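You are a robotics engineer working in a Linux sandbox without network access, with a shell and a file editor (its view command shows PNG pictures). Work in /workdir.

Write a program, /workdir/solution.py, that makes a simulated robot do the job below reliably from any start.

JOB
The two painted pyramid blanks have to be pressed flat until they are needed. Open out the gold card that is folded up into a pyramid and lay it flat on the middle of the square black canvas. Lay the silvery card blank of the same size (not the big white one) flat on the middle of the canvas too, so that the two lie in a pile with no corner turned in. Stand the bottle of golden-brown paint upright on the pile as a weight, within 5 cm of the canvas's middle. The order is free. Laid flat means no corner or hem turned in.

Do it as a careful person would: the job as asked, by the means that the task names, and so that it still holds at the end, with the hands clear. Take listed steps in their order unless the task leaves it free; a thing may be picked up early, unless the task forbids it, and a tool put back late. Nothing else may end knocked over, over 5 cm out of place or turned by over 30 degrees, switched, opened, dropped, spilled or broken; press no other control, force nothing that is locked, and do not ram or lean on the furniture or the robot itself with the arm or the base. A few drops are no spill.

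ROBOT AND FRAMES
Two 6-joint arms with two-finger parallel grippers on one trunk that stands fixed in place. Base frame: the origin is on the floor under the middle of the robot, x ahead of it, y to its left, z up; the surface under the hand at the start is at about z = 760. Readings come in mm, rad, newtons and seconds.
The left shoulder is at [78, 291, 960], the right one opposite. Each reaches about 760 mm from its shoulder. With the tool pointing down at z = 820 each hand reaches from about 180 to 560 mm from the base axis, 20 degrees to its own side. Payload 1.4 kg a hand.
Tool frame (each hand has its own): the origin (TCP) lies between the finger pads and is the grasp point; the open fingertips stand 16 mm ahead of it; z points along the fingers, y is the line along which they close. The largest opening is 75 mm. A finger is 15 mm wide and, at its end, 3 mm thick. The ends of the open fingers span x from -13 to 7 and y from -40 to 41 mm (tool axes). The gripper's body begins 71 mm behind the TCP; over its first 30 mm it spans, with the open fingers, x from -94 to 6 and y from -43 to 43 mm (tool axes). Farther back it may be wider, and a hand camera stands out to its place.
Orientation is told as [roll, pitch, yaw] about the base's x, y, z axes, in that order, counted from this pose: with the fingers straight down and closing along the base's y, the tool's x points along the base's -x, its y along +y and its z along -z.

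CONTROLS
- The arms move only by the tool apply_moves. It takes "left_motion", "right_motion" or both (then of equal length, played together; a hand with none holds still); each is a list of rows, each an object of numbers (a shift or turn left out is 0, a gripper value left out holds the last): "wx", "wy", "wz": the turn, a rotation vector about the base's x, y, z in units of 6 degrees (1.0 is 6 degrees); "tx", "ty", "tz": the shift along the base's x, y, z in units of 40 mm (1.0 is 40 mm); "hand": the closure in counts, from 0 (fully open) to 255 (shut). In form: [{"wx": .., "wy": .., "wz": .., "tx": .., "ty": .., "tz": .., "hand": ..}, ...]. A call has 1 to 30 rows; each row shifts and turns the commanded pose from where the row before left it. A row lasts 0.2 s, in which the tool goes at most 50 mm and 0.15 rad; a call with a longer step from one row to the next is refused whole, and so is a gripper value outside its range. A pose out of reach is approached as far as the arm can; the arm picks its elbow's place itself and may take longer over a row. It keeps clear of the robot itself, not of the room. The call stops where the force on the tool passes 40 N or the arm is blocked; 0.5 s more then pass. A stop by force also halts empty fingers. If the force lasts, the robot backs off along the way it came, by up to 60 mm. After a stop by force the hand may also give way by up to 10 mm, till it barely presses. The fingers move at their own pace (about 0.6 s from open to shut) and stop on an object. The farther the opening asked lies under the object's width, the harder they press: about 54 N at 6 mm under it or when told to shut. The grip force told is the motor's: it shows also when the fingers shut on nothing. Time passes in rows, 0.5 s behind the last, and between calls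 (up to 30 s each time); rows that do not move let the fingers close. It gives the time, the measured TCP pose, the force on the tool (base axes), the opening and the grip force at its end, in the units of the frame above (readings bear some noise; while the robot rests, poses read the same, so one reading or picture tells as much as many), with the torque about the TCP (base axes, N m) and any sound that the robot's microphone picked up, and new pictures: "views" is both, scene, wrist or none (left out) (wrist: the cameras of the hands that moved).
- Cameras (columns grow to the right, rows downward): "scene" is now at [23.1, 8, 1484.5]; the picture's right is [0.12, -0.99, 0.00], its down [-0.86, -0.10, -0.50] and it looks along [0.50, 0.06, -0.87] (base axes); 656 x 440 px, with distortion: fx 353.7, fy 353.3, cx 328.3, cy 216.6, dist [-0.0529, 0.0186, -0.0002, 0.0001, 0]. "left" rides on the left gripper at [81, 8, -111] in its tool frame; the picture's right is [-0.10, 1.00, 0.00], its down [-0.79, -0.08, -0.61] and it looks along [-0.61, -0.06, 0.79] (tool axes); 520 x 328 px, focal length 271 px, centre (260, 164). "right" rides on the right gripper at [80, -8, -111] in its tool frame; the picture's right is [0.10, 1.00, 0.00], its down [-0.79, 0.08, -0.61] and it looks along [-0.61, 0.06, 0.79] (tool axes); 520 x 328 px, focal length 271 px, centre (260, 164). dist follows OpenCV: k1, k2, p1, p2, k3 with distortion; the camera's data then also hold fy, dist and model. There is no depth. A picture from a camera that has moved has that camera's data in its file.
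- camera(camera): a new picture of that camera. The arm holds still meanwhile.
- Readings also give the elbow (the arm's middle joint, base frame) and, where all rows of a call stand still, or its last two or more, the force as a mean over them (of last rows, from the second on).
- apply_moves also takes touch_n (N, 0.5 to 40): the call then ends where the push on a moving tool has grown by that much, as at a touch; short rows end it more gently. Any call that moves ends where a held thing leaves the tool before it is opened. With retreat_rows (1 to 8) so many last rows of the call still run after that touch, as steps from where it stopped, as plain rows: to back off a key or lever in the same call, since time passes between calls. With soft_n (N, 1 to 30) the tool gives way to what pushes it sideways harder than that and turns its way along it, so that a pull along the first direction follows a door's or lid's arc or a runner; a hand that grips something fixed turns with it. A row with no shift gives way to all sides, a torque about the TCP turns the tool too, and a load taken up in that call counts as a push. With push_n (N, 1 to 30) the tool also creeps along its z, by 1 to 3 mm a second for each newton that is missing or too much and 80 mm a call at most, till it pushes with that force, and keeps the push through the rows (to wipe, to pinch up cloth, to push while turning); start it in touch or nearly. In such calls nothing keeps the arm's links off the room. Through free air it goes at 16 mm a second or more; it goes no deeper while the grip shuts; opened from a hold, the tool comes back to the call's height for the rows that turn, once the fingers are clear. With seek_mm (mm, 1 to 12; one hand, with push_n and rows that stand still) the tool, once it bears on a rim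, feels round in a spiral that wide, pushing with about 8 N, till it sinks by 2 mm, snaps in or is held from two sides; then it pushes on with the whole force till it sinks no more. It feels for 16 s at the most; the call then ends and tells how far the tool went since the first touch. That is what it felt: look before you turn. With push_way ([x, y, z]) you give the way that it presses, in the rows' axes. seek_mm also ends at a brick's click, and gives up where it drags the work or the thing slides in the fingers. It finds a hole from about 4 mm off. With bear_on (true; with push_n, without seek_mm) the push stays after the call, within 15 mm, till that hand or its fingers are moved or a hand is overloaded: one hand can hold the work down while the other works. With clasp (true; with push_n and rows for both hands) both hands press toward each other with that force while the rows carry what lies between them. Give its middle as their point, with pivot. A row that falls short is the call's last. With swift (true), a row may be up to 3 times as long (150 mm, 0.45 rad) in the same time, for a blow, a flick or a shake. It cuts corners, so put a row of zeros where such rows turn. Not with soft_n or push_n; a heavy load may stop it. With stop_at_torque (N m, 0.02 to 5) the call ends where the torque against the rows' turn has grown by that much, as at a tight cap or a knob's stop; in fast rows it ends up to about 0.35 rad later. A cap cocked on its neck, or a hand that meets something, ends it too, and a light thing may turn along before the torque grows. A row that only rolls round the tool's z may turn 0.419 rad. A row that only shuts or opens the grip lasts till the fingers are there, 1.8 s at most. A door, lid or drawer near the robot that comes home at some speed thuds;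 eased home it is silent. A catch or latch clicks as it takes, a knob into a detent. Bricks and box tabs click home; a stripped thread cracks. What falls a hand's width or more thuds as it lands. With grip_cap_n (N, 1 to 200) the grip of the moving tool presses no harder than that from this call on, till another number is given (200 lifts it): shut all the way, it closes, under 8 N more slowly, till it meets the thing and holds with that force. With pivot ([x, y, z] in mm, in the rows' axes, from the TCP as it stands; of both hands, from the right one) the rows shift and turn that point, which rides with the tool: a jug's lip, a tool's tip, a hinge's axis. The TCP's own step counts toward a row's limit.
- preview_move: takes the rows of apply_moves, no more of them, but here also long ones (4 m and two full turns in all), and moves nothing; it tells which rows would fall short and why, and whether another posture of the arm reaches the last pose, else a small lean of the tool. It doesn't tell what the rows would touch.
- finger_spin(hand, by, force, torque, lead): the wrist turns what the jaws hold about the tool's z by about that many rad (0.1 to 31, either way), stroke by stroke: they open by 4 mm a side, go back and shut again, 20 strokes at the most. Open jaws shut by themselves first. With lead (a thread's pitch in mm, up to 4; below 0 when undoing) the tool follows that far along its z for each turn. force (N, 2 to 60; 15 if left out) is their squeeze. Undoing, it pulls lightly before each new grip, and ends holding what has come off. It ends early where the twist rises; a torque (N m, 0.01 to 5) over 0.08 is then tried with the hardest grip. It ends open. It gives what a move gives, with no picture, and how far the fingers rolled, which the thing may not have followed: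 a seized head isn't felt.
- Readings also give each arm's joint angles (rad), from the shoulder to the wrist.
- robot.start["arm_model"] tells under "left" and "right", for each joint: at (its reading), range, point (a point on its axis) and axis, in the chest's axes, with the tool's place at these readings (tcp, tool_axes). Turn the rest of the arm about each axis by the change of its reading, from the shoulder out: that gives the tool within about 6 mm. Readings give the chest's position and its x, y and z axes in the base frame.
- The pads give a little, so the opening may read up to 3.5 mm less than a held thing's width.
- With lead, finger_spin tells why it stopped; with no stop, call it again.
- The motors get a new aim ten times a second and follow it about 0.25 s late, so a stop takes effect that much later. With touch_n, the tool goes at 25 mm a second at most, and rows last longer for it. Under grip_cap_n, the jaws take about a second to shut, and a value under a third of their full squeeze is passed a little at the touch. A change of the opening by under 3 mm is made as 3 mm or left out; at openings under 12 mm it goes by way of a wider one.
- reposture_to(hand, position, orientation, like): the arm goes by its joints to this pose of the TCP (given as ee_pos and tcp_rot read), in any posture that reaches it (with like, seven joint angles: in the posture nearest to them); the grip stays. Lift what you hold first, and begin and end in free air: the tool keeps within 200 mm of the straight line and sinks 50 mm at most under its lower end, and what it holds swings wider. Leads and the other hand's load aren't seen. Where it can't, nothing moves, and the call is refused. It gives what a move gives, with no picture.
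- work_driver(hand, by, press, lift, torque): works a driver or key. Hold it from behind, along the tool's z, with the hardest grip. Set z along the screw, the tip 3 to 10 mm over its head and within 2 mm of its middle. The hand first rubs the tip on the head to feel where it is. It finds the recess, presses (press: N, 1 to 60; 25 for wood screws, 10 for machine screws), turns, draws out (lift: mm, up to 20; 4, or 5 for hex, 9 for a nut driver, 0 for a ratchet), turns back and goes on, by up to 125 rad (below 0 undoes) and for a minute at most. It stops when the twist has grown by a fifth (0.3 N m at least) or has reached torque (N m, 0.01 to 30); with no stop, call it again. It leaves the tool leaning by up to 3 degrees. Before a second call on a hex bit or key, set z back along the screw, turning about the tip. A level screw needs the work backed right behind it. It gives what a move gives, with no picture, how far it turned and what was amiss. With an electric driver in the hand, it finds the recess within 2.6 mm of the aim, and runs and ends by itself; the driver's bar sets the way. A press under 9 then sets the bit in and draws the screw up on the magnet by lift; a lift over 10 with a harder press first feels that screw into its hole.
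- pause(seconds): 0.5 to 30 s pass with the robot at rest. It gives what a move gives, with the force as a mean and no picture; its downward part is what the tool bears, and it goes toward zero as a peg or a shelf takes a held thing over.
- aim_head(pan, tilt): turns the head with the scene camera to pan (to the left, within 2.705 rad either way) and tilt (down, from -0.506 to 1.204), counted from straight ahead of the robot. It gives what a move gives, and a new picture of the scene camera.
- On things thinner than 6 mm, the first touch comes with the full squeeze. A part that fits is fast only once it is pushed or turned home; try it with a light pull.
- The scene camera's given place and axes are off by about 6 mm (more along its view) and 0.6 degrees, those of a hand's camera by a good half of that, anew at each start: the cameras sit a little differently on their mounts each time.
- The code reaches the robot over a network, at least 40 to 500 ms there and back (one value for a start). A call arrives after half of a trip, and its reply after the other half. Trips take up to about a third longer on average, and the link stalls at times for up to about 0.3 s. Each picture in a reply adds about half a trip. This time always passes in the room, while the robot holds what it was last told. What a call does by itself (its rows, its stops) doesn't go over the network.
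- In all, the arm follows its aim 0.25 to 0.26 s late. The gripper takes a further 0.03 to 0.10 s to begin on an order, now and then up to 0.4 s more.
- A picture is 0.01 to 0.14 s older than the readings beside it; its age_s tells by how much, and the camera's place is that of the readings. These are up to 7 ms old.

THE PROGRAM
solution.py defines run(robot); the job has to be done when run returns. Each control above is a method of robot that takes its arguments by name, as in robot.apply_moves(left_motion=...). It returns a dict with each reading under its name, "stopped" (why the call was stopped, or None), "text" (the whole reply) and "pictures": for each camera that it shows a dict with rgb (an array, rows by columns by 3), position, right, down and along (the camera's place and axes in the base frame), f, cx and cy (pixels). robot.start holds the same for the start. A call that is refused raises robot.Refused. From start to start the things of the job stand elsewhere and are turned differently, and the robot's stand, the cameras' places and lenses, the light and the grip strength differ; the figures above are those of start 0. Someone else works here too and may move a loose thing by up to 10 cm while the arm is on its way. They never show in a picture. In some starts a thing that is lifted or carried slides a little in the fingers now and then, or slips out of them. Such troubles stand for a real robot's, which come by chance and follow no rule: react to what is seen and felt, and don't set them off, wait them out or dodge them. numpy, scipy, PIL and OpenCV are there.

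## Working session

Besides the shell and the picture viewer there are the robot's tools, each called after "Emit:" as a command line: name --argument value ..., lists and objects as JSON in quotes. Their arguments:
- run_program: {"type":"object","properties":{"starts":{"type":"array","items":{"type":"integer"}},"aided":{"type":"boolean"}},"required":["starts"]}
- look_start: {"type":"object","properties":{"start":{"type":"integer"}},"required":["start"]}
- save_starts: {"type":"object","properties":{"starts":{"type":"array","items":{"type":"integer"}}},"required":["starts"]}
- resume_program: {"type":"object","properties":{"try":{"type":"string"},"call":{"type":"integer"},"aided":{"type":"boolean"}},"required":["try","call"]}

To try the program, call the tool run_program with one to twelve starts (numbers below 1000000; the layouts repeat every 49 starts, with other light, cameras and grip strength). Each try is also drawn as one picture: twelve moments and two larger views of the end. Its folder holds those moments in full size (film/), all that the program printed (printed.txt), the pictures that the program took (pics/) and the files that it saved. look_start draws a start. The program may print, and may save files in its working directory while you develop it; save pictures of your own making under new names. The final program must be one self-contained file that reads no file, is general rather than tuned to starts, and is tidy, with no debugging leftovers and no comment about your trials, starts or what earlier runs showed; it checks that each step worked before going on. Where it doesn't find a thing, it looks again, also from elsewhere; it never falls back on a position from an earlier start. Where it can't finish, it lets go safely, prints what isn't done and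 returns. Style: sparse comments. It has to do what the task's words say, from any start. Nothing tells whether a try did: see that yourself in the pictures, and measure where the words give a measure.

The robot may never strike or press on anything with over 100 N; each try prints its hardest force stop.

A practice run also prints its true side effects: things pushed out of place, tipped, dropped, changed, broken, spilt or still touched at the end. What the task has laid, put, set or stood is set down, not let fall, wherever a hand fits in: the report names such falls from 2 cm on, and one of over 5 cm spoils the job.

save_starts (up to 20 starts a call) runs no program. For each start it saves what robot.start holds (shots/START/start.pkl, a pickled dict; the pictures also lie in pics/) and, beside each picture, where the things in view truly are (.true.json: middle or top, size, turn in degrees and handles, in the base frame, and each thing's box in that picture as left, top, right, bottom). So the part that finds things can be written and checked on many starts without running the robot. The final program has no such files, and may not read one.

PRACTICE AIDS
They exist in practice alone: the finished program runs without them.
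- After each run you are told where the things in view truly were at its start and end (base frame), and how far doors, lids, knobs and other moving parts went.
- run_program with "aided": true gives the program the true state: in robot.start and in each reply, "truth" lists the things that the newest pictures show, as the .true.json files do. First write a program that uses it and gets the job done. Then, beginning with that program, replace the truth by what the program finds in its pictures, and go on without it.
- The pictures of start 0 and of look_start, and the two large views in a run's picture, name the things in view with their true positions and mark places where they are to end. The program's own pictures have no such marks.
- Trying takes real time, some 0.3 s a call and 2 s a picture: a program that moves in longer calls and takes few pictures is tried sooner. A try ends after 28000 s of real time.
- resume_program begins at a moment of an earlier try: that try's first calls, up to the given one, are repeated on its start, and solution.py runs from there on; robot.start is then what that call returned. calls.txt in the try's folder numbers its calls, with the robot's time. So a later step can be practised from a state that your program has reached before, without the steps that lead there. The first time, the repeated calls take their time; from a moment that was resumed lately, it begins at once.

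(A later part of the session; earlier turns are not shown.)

Emit:
run_program --starts '[210,211,212,213,214,216,217,218,220,221,222,223]'

```text
start 210: the program ran to its end; ended at 221 s after 134 calls; force stops 0; side effects: none; picture: runs/069_start210/film.png
truly, at the start (base frame, mm): folded gold pyramid middle [726.0, 142.0, 792.0], its own corners [[603.0, 150.0, 767.0], [603.0, 141.0, 767.0], [789.0, 32.0, 762.0], [795.0, 248.0, 762.0]], 73% lying open; middle of the canvas top [385.0, -37.0, 775.0], turned 88.0 degrees; top silver blank middle [672.0, 139.0, 764.0], its own corners [[774.0, 1.0, 764.0], [828.0, 210.0, 761.0], [615.0, 263.0, 767.0], [558.0, 59.0, 766.0]], 100% lying open; gold paint bottle middle [691.0, -281.0, 807.0], turned -114.0 degrees; black canvas panel middle [385.0, -37.0, 768.0], turned 88.0 degrees; dial middle [290.0, -470.0, 808.0], turned to 0.0 degrees (shut 0.0, open 355.0); kitchen timer middle [290.0, -470.0, 777.0], turned 100.0 degrees; gold paint cap middle [691.0, -281.0, 849.0], turned -114.0 degrees
truly, at the end (base frame, mm): folded gold pyramid middle [397.0, -35.0, 778.0], its own corners [[233.0, 2.0, 778.0], [331.0, -190.0, 779.0], [522.0, -92.0, 783.0], [425.0, 100.0, 781.0]], 100% lying open; middle of the canvas top [385.0, -37.0, 775.0], turned 88.0 degrees; top silver blank middle [387.0, -39.0, 776.0], its own corners [[543.0, -110.0, 777.0], [488.0, 100.0, 778.0], [276.0, 42.0, 778.0], [326.0, -165.0, 779.0]], 100% lying open; gold paint bottle middle [371.0, -26.0, 824.0], turned -76.0 degrees; small spray bottle trigger middle [320.0, -649.0, 940.0], turned to -0.0 degrees (shut 0.0, open 20.0); dial middle [290.0, -470.0, 808.0], turned to 0.0 degrees (shut 0.0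, open 355.0); small spray bottle middle [310.0, -620.0, 872.0], turned 110.0 degrees; kitchen timer middle [290.0, -470.0, 777.0], turned 100.0 degrees; brush rinsing jar middle [450.0, -500.0, 807.0], turned 90.0 degrees; big white pyramid blank middle [564.0, 436.0, 761.0], its own corners [[426.0, 594.0, 762.0], [361.0, 334.0, 761.0], [656.0, 286.0, 764.0], [698.0, 545.0, 765.0]], 100% lying open; sponge middle [550.0, -610.0, 775.0]; dish of gold paint middle [590.0, -380.0, 774.0], turned 90.0 degrees
truly, parts that move: dial turns from 0 (shut) to 355 (open) degrees: 0 at the start, 0 to 0 on the way, 0 at the end; small spray bottle trigger turns from 0 (shut) to 20 (open) degrees: -0 at the start, -0 to -0 on the way, -0 at the end
Done.

start 211: the program ran to its end; ended at 237 s after 131 calls; force stops 0; side effects: none; picture: runs/069_start211/film.png
truly, at the start (base frame, mm): folded gold pyramid middle [726.0, 142.0, 792.0], its own corners [[603.0, 150.0, 767.0], [603.0, 141.0, 767.0], [789.0, 32.0, 762.0], [795.0, 248.0, 762.0]], 73% lying open; middle of the canvas top [387.0, 45.0, 775.0], turned 81.0 degrees; top silver blank middle [672.0, 139.0, 764.0], its own corners [[774.0, 1.0, 764.0], [828.0, 210.0, 761.0], [615.0, 263.0, 767.0], [558.0, 59.0, 766.0]], 100% lying open; gold paint bottle middle [747.0, -212.0, 807.0], turned -19.0 degrees; black canvas panel middle [387.0, 45.0, 768.0], turned 81.0 degrees; dial middle [290.0, -470.0, 808.0], turned to 0.0 degrees (shut 0.0, open 355.0)
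truly, at the end (base frame, mm): folded gold pyramid middle [391.0, 50.0, 778.0], its own corners [[233.0, -6.0, 779.0], [419.0, -115.0, 780.0], [528.0, 70.0, 780.0], [342.0, 179.0, 781.0]], 100% lying open; middle of the canvas top [387.0, 45.0, 775.0], turned 81.0 degrees; top silver blank middle [388.0, 39.0, 777.0], its own corners [[555.0, 77.0, 777.0], [384.0, 210.0, 777.0], [250.0, 36.0, 778.0], [415.0, -99.0, 779.0]], 100% lying open; gold paint bottle middle [400.0, 55.0, 824.0], turned 20.0 degrees; small spray bottle trigger middle [320.0, -649.0, 940.0], turned to -0.0 degrees (shut 0.0, open 20.0); dial middle [290.0, -470.0, 808.0], turned to 0.0 degrees (shut 0.0, open 355.0); small spray bottle middle [310.0, -620.0, 872.0], turned 110.0 degrees; kitchen timer middle [290.0, -470.0, 777.0], turned 100.0 degrees; brush rinsing jar middle [450.0, -500.0, 807.0], turned 90.0 degrees; big white pyramid blank middle [564.0, 436.0, 761.0], its own corners [[426.0, 594.0, 762.0], [361.0, 334.0, 761.0], [656.0, 286.0, 764.0], [698.0, 545.0, 765.0]], 100% lying open; sponge middle [550.0, -610.0, 775.0]; dish of gold paint middle [590.0, -380.0, 774.0], turned 90.0 degrees
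truly, parts that move: dial turns from 0 (shut) to 355 (open) degrees: 0 at the start, 0 to 0 on the way, 0 at the end; small spray bottle trigger turns from 0 (shut) to 20 (open) degrees: -0 at the start, -0 to -0 on the way, -0 at the end
Done.

start 212: the program ran to its end; ended at 272 s after 129 calls; force stops 0; side effects: none; picture: runs/069_start212/film.png
truly, at the start (base frame, mm): folded gold pyramid middle [726.0, 142.0, 792.0], its own corners [[603.0, 150.0, 767.0], [603.0, 141.0, 767.0], [789.0, 32.0, 762.0], [795.0, 248.0, 762.0]], 73% lying open; middle of the canvas top [352.0, 102.0, 775.0], turned -174.0 degrees; top silver blank middle [672.0, 139.0, 764.0], its own corners [[774.0, 1.0, 764.0], [828.0, 210.0, 761.0], [615.0, 264.0, 767.0], [558.0, 59.0, 766.0]], 100% lying open; black canvas panel middle [352.0, 102.0, 768.0], turned -174.0 degrees; dial middle [290.0, -470.0, 808.0], turned to 0.0 degrees (shut 0.0, open 355.0)
truly, at the end (base frame, mm): folded gold pyramid middle [355.0, 103.0, 777.0], its own corners [[187.0, 106.0, 778.0], [323.0, -62.0, 779.0], [490.0, 75.0, 782.0], [354.0, 241.0, 781.0]], 100% lying open; middle of the canvas top [352.0, 102.0, 775.0], turned -174.0 degrees; top silver blank middle [345.0, 98.0, 776.0], its own corners [[513.0, 61.0, 777.0], [415.0, 254.0, 778.0], [220.0, 154.0, 778.0], [312.0, -38.0, 779.0]], 100% lying open; gold paint bottle middle [342.0, 99.0, 824.0], turned -20.0 degrees; dial middle [290.0, -470.0, 808.0], turned to 0.0 degrees (shut 0.0, open 355.0); small spray bottle middle [310.0, -620.0, 872.0], turned 110.0 degrees; kitchen timer middle [290.0, -470.0, 777.0], turned 100.0 degrees; brush rinsing jar middle [450.0, -500.0, 807.0], turned 90.0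 degrees; big white pyramid blank middle [564.0, 436.0, 761.0], its own corners [[425.0, 594.0, 762.0], [361.0, 334.0, 761.0], [656.0, 286.0, 764.0], [698.0, 545.0, 765.0]], 100% lying open; gold paint cap middle [342.0, 99.0, 866.0], turned -20.0 degrees; sponge middle [550.0, -610.0, 775.0]; dish of gold paint middle [590.0, -380.0, 774.0], turned 90.0 degrees
truly, parts that move: dial turns from 0 (shut) to 355 (open) degrees: 0 at the start, 0 to 0 on the way, 0 at the end
Done.

start 213: the program ran to its end; ended at 337 s after 176 calls; force stops 0; side effects: none; picture: runs/069_start213/film.png
truly, at the start (base frame, mm): folded gold pyramid middle [726.0, 192.0, 792.0], its own corners [[603.0, 200.0, 767.0], [603.0, 191.0, 767.0], [789.0, 82.0, 762.0], [795.0, 298.0, 762.0]], 73% lying open; middle of the canvas top [386.0, 182.0, 775.0], turned -95.0 degrees; top silver blank middle [672.0, 189.0, 764.0], its own corners [[774.0, 51.0, 764.0], [828.0, 260.0, 761.0], [615.0, 313.0, 767.0], [558.0, 109.0, 766.0]], 100% lying open; gold paint bottle middle [478.0, -40.0, 807.0], turned -58.0 degrees; gold paint cap middle [478.0, -40.0, 849.0], turned -58.0 degrees; black canvas panel middle [386.0, 182.0, 768.0], turned -95.0 degrees; big white pyramid blank middle [564.0, 486.0, 761.0], its own corners [[426.0, 644.0, 762.0], [361.0, 384.0, 761.0], [656.0, 336.0, 764.0], [698.0, 595.0, 765.0]], 100% lying open; dial middle [290.0, -420.0, 808.0], turned to 0.0 degrees (shut 0.0, open 355.0)
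truly, at the end (base frame, mm): folded gold pyramid middle [403.0, 201.0, 778.0], its own corners [[256.0, 282.0, 780.0], [298.0, 70.0, 780.0], [509.0, 113.0, 781.0], [467.0, 324.0, 782.0]], 100% lying open; middle of the canvas top [386.0, 182.0, 775.0], turned -95.0 degrees; top silver blank middle [392.0, 190.0, 776.0], its own corners [[546.0, 114.0, 777.0], [498.0, 325.0, 777.0], [284.0, 274.0, 778.0], [327.0, 66.0, 779.0]], 100% lying open; gold paint bottle middle [380.0, 195.0, 824.0], turned -33.0 degrees; small spray bottle trigger middle [320.0, -599.0, 940.0], turned to -0.0 degrees (shut 0.0, open 20.0); small spray bottle middle [310.0, -570.0, 872.0], turned 110.0 degrees; dial middle [290.0, -420.0, 808.0], turned to 0.0 degrees (shut 0.0, open 355.0); kitchen timer middle [290.0, -420.0, 777.0], turned 100.0 degrees; brush rinsing jar middle [450.0, -450.0, 807.0], turned 90.0 degrees; gold paint cap middle [380.0, 195.0, 866.0], turned -33.0 degrees; sponge middle [550.0, -560.0, 775.0]; big white pyramid blank middle [564.0, 486.0, 761.0], its own corners [[426.0, 644.0, 762.0], [361.0, 384.0, 761.0], [656.0, 336.0, 764.0], [698.0, 595.0, 765.0]], 100% lying open; black canvas panel middle [386.0, 182.0, 768.0], turned -95.0 degrees
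truly, parts that move: dial turns from 0 (shut) to 355 (open) degrees: 0 at the start, 0 to 0 on the way, 0 at the end; small spray bottle trigger turns from 0 (shut) to 20 (open) degrees: -0 at the start, -0 to -0 on the way, -0 at the end
Done.

start 214: the program ran to its end; ended at 233 s after 129 calls; force stops 0; side effects: none; picture: runs/069_start214/film.png
truly, at the start (base frame, mm): folded gold pyramid middle [726.0, 92.0, 789.0], its own corners [[602.0, 101.0, 762.0], [601.0, 89.0, 763.0], [789.0, -18.0, 760.0], [795.0, 198.0, 760.0]], 75% lying open; middle of the canvas top [363.0, 39.0, 775.0], turned 126.0 degrees; top silver blank middle [672.0, 89.0, 761.0], its own corners [[774.0, -49.0, 761.0], [828.0, 160.0, 760.0], [615.0, 214.0, 763.0], [557.0, 9.0, 763.0]], 100% lying open; gold paint bottle middle [680.0, -185.0, 807.0], turned 128.0 degrees; black canvas panel middle [363.0, 39.0, 768.0], turned 126.0 degrees; gold paint cap middle [680.0, -185.0, 849.0], turned 128.0 degrees; dial middle [290.0, -520.0, 808.0], turned to 0.0 degrees (shut 0.0, open 355.0); big white pyramid blank middle [564.0, 386.0, 761.0], its own corners [[425.0, 544.0, 762.0], [361.0, 284.0, 761.0], [656.0, 236.0, 764.0], [698.0, 495.0, 765.0]], 100% lying open; kitchen timer middle [290.0, -520.0, 777.0], turned 100.0 degrees
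truly, at the end (base frame, mm): folded gold pyramid middle [361.0, 39.0, 777.0], its own corners [[195.0, 14.0, 777.0], [357.0, -129.0, 778.0], [499.0, 33.0, 781.0], [338.0, 175.0, 781.0]], 100% lying open; middle of the canvas top [363.0, 39.0, 775.0], turned 126.0 degrees; top silver blank middle [350.0, 34.0, 777.0], its own corners [[520.0, 12.0, 777.0], [407.0, 196.0, 778.0], [221.0, 80.0, 778.0], [328.0, -104.0, 779.0]], 100% lying open; gold paint bottle middle [355.0, 33.0, 824.0], turned 167.0 degrees; dial middle [290.0, -520.0, 808.0], turned to 0.0 degrees (shut 0.0, open 355.0); kitchen timer middle [290.0, -520.0, 777.0], turned 100.0 degrees; small spray bottle middle [310.0, -670.0, 872.0], turned 110.0 degrees; brush rinsing jar middle [450.0, -550.0, 807.0], turned 90.0 degrees; big white pyramid blank middle [564.0, 386.0, 761.0], its own corners [[425.0, 544.0, 762.0], [361.0, 284.0, 761.0], [656.0, 236.0, 764.0], [698.0, 495.0, 765.0]], 100% lying open; dish of white glue middle [515.0, 675.0, 774.0], turned 90.0 degrees; dish of gold paint middle [590.0, -430.0, 774.0], turned 90.0 degrees; sponge middle [550.0, -660.0, 775.0]
truly, parts that move: dial turns from 0 (shut) to 355 (open) degrees: 0 at the start, 0 to 0 on the way, 0 at the end
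Done.

start 216: the program ran to its end; ended at 250 s after 149 calls; force stops 0; side effects: none; picture: runs/069_start216/film.png
truly, at the start (base frame, mm): folded gold pyramid middle [676.0, 92.0, 792.0], its own corners [[553.0, 100.0, 767.0], [553.0, 91.0, 767.0], [739.0, -18.0, 762.0], [745.0, 198.0, 762.0]], 73% lying open; middle of the canvas top [344.0, 28.0, 775.0], turned 95.0 degrees; top silver blank middle [622.0, 89.0, 764.0], its own corners [[724.0, -49.0, 764.0], [778.0, 160.0, 761.0], [565.0, 214.0, 767.0], [508.0, 9.0, 766.0]], 100% lying open; gold paint bottle middle [497.0, -301.0, 807.0], turned -63.0 degrees; black canvas panel middle [344.0, 28.0, 768.0], turned 95.0 degrees; gold paint cap middle [497.0, -301.0, 849.0], turned -63.0 degrees; dish of gold paint middle [540.0, -430.0, 774.0], turned 90.0 degrees
truly, at the end (base frame, mm): folded gold pyramid middle [338.0, 25.0, 777.0], its own corners [[171.0, 8.0, 777.0], [326.0, -142.0, 779.0], [475.0, 13.0, 781.0], [321.0, 162.0, 781.0]], 100% lying open; middle of the canvas top [344.0, 28.0, 775.0], turned 95.0 degrees; top silver blank middle [332.0, 19.0, 777.0], its own corners [[501.0, -11.0, 777.0], [396.0, 178.0, 778.0], [205.0, 70.0, 778.0], [305.0, -119.0, 779.0]], 100% lying open; gold paint bottle middle [330.0, 24.0, 824.0], turned -8.0 degrees; dial middle [240.0, -520.0, 808.0], turned to 0.0 degrees (shut 0.0, open 355.0); kitchen timer middle [240.0, -520.0, 777.0], turned 100.0 degrees; small spray bottle middle [260.0, -670.0, 872.0], turned 110.0 degrees; brush rinsing jar middle [400.0, -550.0, 807.0], turned 90.0 degrees; big white pyramid blank middle [514.0, 386.0, 761.0], its own corners [[375.0, 544.0, 762.0], [311.0, 284.0, 761.0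], [606.0, 236.0, 764.0], [648.0, 495.0, 765.0]], 100% lying open; dish of gold paint middle [540.0, -430.0, 774.0], turned 90.0 degrees; dish of white glue middle [465.0, 675.0, 774.0], turned 90.0 degrees; sponge middle [500.0, -660.0, 775.0]
truly, parts that move: dial turns from 0 (shut) to 355 (open) degrees: 0 at the start, 0 to 0 on the way, 0 at the end
Trouble: the bottle was not brought all the way
Done.

start 217: the program ran to its end; ended at 221 s after 120 calls; force stops 0; side effects: none; picture: runs/069_start217/film.png
truly, at the start (base frame, mm): folded gold pyramid middle [726.0, 192.0, 792.0], its own corners [[603.0, 200.0, 767.0], [603.0, 191.0, 767.0], [789.0, 82.0, 762.0], [795.0, 298.0, 762.0]], 73% lying open; middle of the canvas top [352.0, -2.0, 775.0], turned -176.0 degrees; top silver blank middle [672.0, 189.0, 764.0], its own corners [[774.0, 51.0, 764.0], [828.0, 260.0, 761.0], [615.0, 313.0, 767.0], [558.0, 109.0, 766.0]], 100% lying open; gold paint bottle middle [734.0, -167.0, 807.0], turned 137.0 degrees; black canvas panel middle [352.0, -2.0, 768.0], turned -176.0 degrees; dial middle [290.0, -420.0, 808.0], turned to 0.0 degrees (shut 0.0, open 355.0); kitchen timer middle [290.0, -420.0, 777.0], turned 100.0 degrees
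truly, at the end (base frame, mm): folded gold pyramid middle [348.0, 8.0, 778.0], its own corners [[186.0, 53.0, 780.0], [275.0, -144.0, 780.0], [471.0, -55.0, 782.0], [383.0, 141.0, 781.0]], 100% lying open; middle of the canvas top [352.0, -2.0, 775.0], turned -176.0 degrees; top silver blank middle [343.0, -7.0, 776.0], its own corners [[507.0, -57.0, 777.0], [426.0, 144.0, 777.0], [223.0, 60.0, 778.0], [298.0, -139.0, 779.0]], 100% lying open; gold paint bottle middle [336.0, 6.0, 824.0], turned 173.0 degrees; small spray bottle middle [310.0, -570.0, 872.0], turned 110.0 degrees; dial middle [290.0, -420.0, 808.0], turned to 0.0 degrees (shut 0.0, open 355.0); kitchen timer middle [290.0, -420.0, 777.0], turned 100.0 degrees; brush rinsing jar middle [450.0, -450.0, 807.0], turned 90.0 degrees; sponge middle [550.0, -560.0, 775.0]; big white pyramid blank middle [564.0, 486.0, 761.0], its own corners [[426.0, 644.0, 762.0], [361.0, 384.0, 761.0], [656.0, 336.0, 764.0], [698.0, 595.0, 765.0]], 100% lying open
truly, parts that move: dial turns from 0 (shut) to 355 (open) degrees: 0 at the start, 0 to 0 on the way, 0 at the end
Done.

start 218: the program ran to its end; ended at 251 s after 144 calls; force stops 0; side effects: none; picture: runs/069_start218/film.png
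truly, at the start (base frame, mm): folded gold pyramid middle [676.0, 142.0, 792.0], its own corners [[553.0, 150.0, 767.0], [553.0, 141.0, 767.0], [739.0, 32.0, 762.0], [745.0, 248.0, 762.0]], 73% lying open; middle of the canvas top [291.0, 23.0, 775.0], turned 120.0 degrees; top silver blank middle [622.0, 139.0, 764.0], its own corners [[724.0, 1.0, 764.0], [778.0, 210.0, 761.0], [565.0, 264.0, 767.0], [508.0, 59.0, 766.0]], 100% lying open; gold paint bottle middle [389.0, -265.0, 807.0], turned -115.0 degrees; gold paint cap middle [389.0, -265.0, 849.0], turned -115.0 degrees; black canvas panel middle [291.0, 23.0, 768.0], turned 120.0 degrees; dial middle [240.0, -470.0, 808.0], turned to 0.0 degrees (shut 0.0, open 355.0); kitchen timer middle [240.0, -470.0, 777.0], turned 100.0 degrees; dish of gold paint middle [540.0, -380.0, 774.0], turned 90.0 degrees; big white pyramid blank middle [514.0, 436.0, 761.0], its own corners [[375.0, 594.0, 762.0], [311.0, 334.0, 761.0], [606.0, 286.0, 764.0], [648.0, 545.0, 765.0]], 100% lying open; brush rinsing jar middle [400.0, -500.0, 807.0], turned 90.0 degrees
truly, at the end (base frame, mm): folded gold pyramid middle [293.0, 33.0, 778.0], its own corners [[125.0, 44.0, 780.0], [253.0, -130.0, 780.0], [426.0, -3.0, 782.0], [299.0, 171.0, 781.0]], 100% lying open; middle of the canvas top [291.0, 23.0, 775.0], turned 120.0 degrees; top silver blank middle [283.0, 21.0, 776.0], its own corners [[454.0, 9.0, 777.0], [330.0, 186.0, 777.0], [151.0, 58.0, 779.0], [270.0, -119.0, 779.0]], 100% lying open; gold paint bottle middle [281.0, 27.0, 824.0], turned -69.0 degrees; small spray bottle trigger middle [271.0, -649.0, 940.0], turned to -0.0 degrees (shut 0.0, open 20.0); dial middle [240.0, -470.0, 808.0], turned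 to 0.0 degrees (shut 0.0, open 355.0); small spray bottle middle [260.0, -620.0, 872.0], turned 110.0 degrees; kitchen timer middle [240.0, -470.0, 777.0], turned 100.0 degrees; brush rinsing jar middle [400.0, -500.0, 807.0], turned 90.0 degrees; big white pyramid blank middle [514.0, 436.0, 761.0], its own corners [[375.0, 594.0, 762.0], [311.0, 334.0, 761.0], [606.0, 286.0, 764.0], [648.0, 545.0, 765.0]], 100% lying open; sponge middle [500.0, -610.0, 775.0]; dish of gold paint middle [540.0, -380.0, 774.0], turned 90.0 degrees; dish of white glue middle [465.0, 725.0, 774.0], turned 90.0 degrees
truly, parts that move: dial turns from 0 (shut) to 355 (open) degrees: 0 at the start, 0 to 0 on the way, 0 at the end; small spray bottle trigger turns from 0 (shut) to 20 (open) degrees: -0 at the start, -0 to -0 on the way, -0 at the end
Done.

start 220: the program ran to its end; ended at 269 s after 142 calls; force stops 0; side effects: none; picture: runs/069_start220/film.png
truly, at the start (base frame, mm): folded gold pyramid middle [676.0, 92.0, 792.0], its own corners [[553.0, 100.0, 767.0], [553.0, 91.0, 767.0], [739.0, -18.0, 762.0], [745.0, 198.0, 762.0]], 73% lying open; middle of the canvas top [285.0, -6.0, 775.0], turned -19.0 degrees; top silver blank middle [622.0, 89.0, 764.0], its own corners [[724.0, -49.0, 764.0], [778.0, 160.0, 761.0], [565.0, 214.0, 767.0], [508.0, 9.0, 766.0]], 100% lying open; gold paint bottle middle [522.0, -220.0, 807.0], turned -176.0 degrees; black canvas panel middle [285.0, -6.0, 768.0], turned -19.0 degrees; gold paint cap middle [522.0, -220.0, 849.0], turned -176.0 degrees; big white pyramid blank middle [514.0, 386.0, 761.0], its own corners [[375.0, 544.0, 762.0], [311.0, 284.0, 761.0], [606.0, 236.0, 764.0],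 [648.0, 495.0, 765.0]], 100% lying open; dial middle [240.0, -520.0, 808.0], turned to 0.0 degrees (shut 0.0, open 355.0); dish of gold paint middle [540.0, -430.0, 774.0], turned 90.0 degrees
truly, at the end (base frame, mm): folded gold pyramid middle [280.0, -8.0, 777.0], its own corners [[138.0, -98.0, 776.0], [344.0, -164.0, 778.0], [409.0, 42.0, 780.0], [204.0, 107.0, 781.0]], 100% lying open; middle of the canvas top [285.0, -6.0, 775.0], turned -19.0 degrees; top silver blank middle [275.0, -11.0, 777.0], its own corners [[440.0, 35.0, 777.0], [263.0, 160.0, 778.0], [138.0, -20.0, 778.0], [309.0, -147.0, 779.0]], 100% lying open; gold paint bottle middle [279.0, -3.0, 824.0], turned -132.0 degrees; small spray bottle trigger middle [271.0, -699.0, 940.0], turned to -0.0 degrees (shut 0.0, open 20.0); dial middle [240.0, -520.0, 808.0], turned to 0.0 degrees (shut 0.0, open 355.0); small spray bottle middle [260.0, -670.0, 872.0], turned 110.0 degrees; kitchen timer middle [240.0, -520.0, 777.0], turned 100.0 degrees; brush rinsing jar middle [400.0, -550.0, 807.0], turned 90.0 degrees; big white pyramid blank middle [514.0, 386.0, 761.0], its own corners [[375.0, 544.0, 762.0], [311.0, 284.0, 761.0], [606.0, 236.0, 764.0], [648.0, 495.0, 765.0]], 100% lying open; dish of white glue middle [465.0, 675.0, 774.0], turned 90.0 degrees; dish of gold paint middle [540.0, -430.0, 774.0], turned 90.0 degrees; sponge middle [500.0, -660.0, 775.0]
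truly, parts that move: dial turns from 0 (shut) to 355 (open) degrees: 0 at the start, 0 to 0 on the way, 0 at the end; small spray bottle trigger turns from 0 (shut) to 20 (open) degrees: -0 at the start, -0 to -0 on the way, -0 at the end
Done.

start 221: the program ran to its end; ended at 266 s after 155 calls; force stops 0; side effects: none; picture: runs/069_start221/film.png
truly, at the start (base frame, mm): folded gold pyramid middle [726.0, 192.0, 789.0], its own corners [[602.0, 202.0, 762.0], [601.0, 189.0, 763.0], [789.0, 82.0, 760.0], [795.0, 298.0, 760.0]], 75% lying open; middle of the canvas top [367.0, 32.0, 775.0], turned -115.0 degrees; top silver blank middle [672.0, 189.0, 761.0], its own corners [[774.0, 51.0, 761.0], [828.0, 260.0, 760.0], [615.0, 314.0, 763.0], [557.0, 109.0, 763.0]], 100% lying open; gold paint bottle middle [727.0, -221.0, 807.0], turned -138.0 degrees; black canvas panel middle [367.0, 32.0, 768.0], turned -115.0 degrees; dial middle [290.0, -420.0, 808.0], turned to 0.0 degrees (shut 0.0, open 355.0); kitchen timer middle [290.0, -420.0, 777.0], turned 100.0 degrees; brush rinsing jar middle [450.0, -450.0, 807.0], turned 90.0 degrees; dish of gold paint middle [590.0, -330.0, 774.0], turned 90.0 degrees
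truly, at the end (base frame, mm): folded gold pyramid middle [369.0, 31.0, 778.0], its own corners [[204.0, -3.0, 779.0], [373.0, -137.0, 780.0], [507.0, 32.0, 782.0], [339.0, 166.0, 780.0]], 100% lying open; middle of the canvas top [367.0, 32.0, 775.0], turned -115.0 degrees; top silver blank middle [363.0, 22.0, 776.0], its own corners [[533.0, 43.0, 777.0], [377.0, 193.0, 777.0], [226.0, 33.0, 778.0], [377.0, -118.0, 779.0]], 100% lying open; gold paint bottle middle [356.0, 23.0, 824.0], turned -109.0 degrees; small spray bottle middle [310.0, -570.0, 872.0], turned 110.0 degrees; dial middle [290.0, -420.0, 808.0], turned to 0.0 degrees (shut 0.0, open 355.0); kitchen timer middle [290.0, -420.0, 777.0], turned 100.0 degrees; brush rinsing jar middle [450.0, -450.0, 807.0], turned 90.0 degrees; sponge middle [550.0, -560.0, 775.0]; big white pyramid blank middle [564.0, 486.0, 761.0], its own corners [[425.0, 644.0, 762.0], [361.0, 384.0, 761.0], [656.0, 336.0, 764.0], [698.0, 595.0, 765.0]], 100% lying open; dish of gold paint middle [590.0, -330.0, 774.0], turned 90.0 degrees
truly, parts that move: dial turns from 0 (shut) to 355 (open) degrees: 0 at the start, 0 to 0 on the way, 0 at the end
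Trouble: the bottle was not brought all the way
Done.

start 222: the program ran to its end; ended at 207 s after 125 calls; force stops 0; side effects: none; picture: runs/069_start222/film.png
truly, at the start (base frame, mm): folded gold pyramid middle [726.0, 192.0, 792.0], its own corners [[603.0, 200.0, 767.0], [603.0, 191.0, 767.0], [789.0, 82.0, 762.0], [795.0, 298.0, 762.0]], 73% lying open; middle of the canvas top [339.0, -18.0, 775.0], turned -7.0 degrees; top silver blank middle [672.0, 189.0, 764.0], its own corners [[774.0, 51.0, 764.0], [828.0, 260.0, 761.0], [615.0, 314.0, 767.0], [558.0, 109.0, 766.0]], 100% lying open; gold paint bottle middle [591.0, -220.0, 807.0], turned 99.0 degrees; black canvas panel middle [339.0, -18.0, 768.0], turned -7.0 degrees; gold paint cap middle [591.0, -220.0, 849.0], turned 99.0 degrees; dial middle [290.0, -420.0, 808.0], turned to 0.0 degrees (shut 0.0, open 355.0); kitchen timer middle [290.0, -420.0, 777.0], turned 100.0 degrees; brush rinsing jar middle [450.0, -450.0, 807.0], turned 90.0 degrees; dish of gold paint middle [590.0, -330.0, 774.0], turned 90.0 degrees
truly, at the end (base frame, mm): folded gold pyramid middle [340.0, -10.0, 778.0], its own corners [[176.0, -45.0, 779.0], [346.0, -178.0, 780.0], [478.0, -8.0, 781.0], [308.0, 125.0, 781.0]], 100% lying open; middle of the canvas top [339.0, -18.0, 775.0], turned -7.0 degrees; top silver blank middle [342.0, -33.0, 777.0], its own corners [[513.0, -29.0, 777.0], [373.0, 136.0, 777.0], [207.0, -8.0, 778.0], [341.0, -173.0, 779.0]], 100% lying open; gold paint bottle middle [329.0, -23.0, 824.0], turned 136.0 degrees; small spray bottle middle [310.0, -570.0, 872.0], turned 110.0 degrees; dial middle [290.0, -420.0, 808.0], turned to 0.0 degrees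 (shut 0.0, open 355.0); kitchen timer middle [290.0, -420.0, 777.0], turned 100.0 degrees; brush rinsing jar middle [450.0, -450.0, 807.0], turned 90.0 degrees; sponge middle [550.0, -560.0, 775.0]; big white pyramid blank middle [564.0, 486.0, 761.0], its own corners [[425.0, 644.0, 762.0], [361.0, 384.0, 761.0], [656.0, 336.0, 764.0], [698.0, 595.0, 765.0]], 100% lying open
truly, parts that move: dial turns from 0 (shut) to 355 (open) degrees: 0 at the start, 0 to 0 on the way, 0 at the end
Done.

start 223: the program ran to its end; ended at 224 s after 126 calls; force stops 0; side effects: none; picture: runs/069_start223/film.png
truly, at the start (base frame, mm): folded gold pyramid middle [726.0, 142.0, 792.0], its own corners [[603.0, 150.0, 767.0], [603.0, 141.0, 767.0], [789.0, 32.0, 762.0], [795.0, 248.0, 762.0]], 73% lying open; middle of the canvas top [387.0, 55.0, 775.0], turned -179.0 degrees; top silver blank middle [672.0, 139.0, 764.0], its own corners [[774.0, 1.0, 764.0], [828.0, 210.0, 761.0], [615.0, 264.0, 767.0], [558.0, 59.0, 766.0]], 100% lying open; gold paint bottle middle [749.0, -196.0, 807.0], turned 7.0 degrees; black canvas panel middle [387.0, 55.0, 768.0], turned -179.0 degrees
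truly, at the end (base frame, mm): folded gold pyramid middle [396.0, 72.0, 777.0], its own corners [[228.0, 83.0, 777.0], [356.0, -91.0, 778.0], [529.0, 36.0, 781.0], [402.0, 210.0, 782.0]], 100% lying open; middle of the canvas top [387.0, 55.0, 775.0], turned -179.0 degrees; top silver blank middle [383.0, 65.0, 776.0], its own corners [[542.0, 2.0, 777.0], [476.0, 209.0, 778.0], [268.0, 140.0, 778.0], [328.0, -64.0, 779.0]], 100% lying open; gold paint bottle middle [382.0, 52.0, 824.0], turned 46.0 degrees; small spray bottle trigger middle [321.0, -649.0, 940.0], turned to -0.0 degrees (shut 0.0, open 20.0); dial middle [290.0, -470.0, 808.0], turned to 0.0 degrees (shut 0.0, open 355.0); small spray bottle middle [310.0, -620.0, 872.0], turned 110.0 degrees; kitchen timer middle [290.0, -470.0, 777.0], turned 100.0 degrees; brush rinsing jar middle [450.0, -500.0, 807.0], turned 90.0 degrees; big white pyramid blank middle [564.0, 436.0, 761.0], its own corners [[425.0, 594.0, 762.0], [361.0, 334.0, 761.0], [656.0, 286.0, 764.0], [698.0, 545.0, 765.0]], 100% lying open; sponge middle [550.0, -610.0, 775.0]; dish of gold paint middle [590.0, -380.0, 774.0], turned 90.0 degrees
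truly, parts that move: dial turns from 0 (shut) to 355 (open) degrees: 0 at the start, 0 to 0 on the way, 0 at the end; small spray bottle trigger turns from 0 (shut) to 20 (open) degrees: -0 at the start, -0 to -0 on the way, -0 at the end
Done.
```

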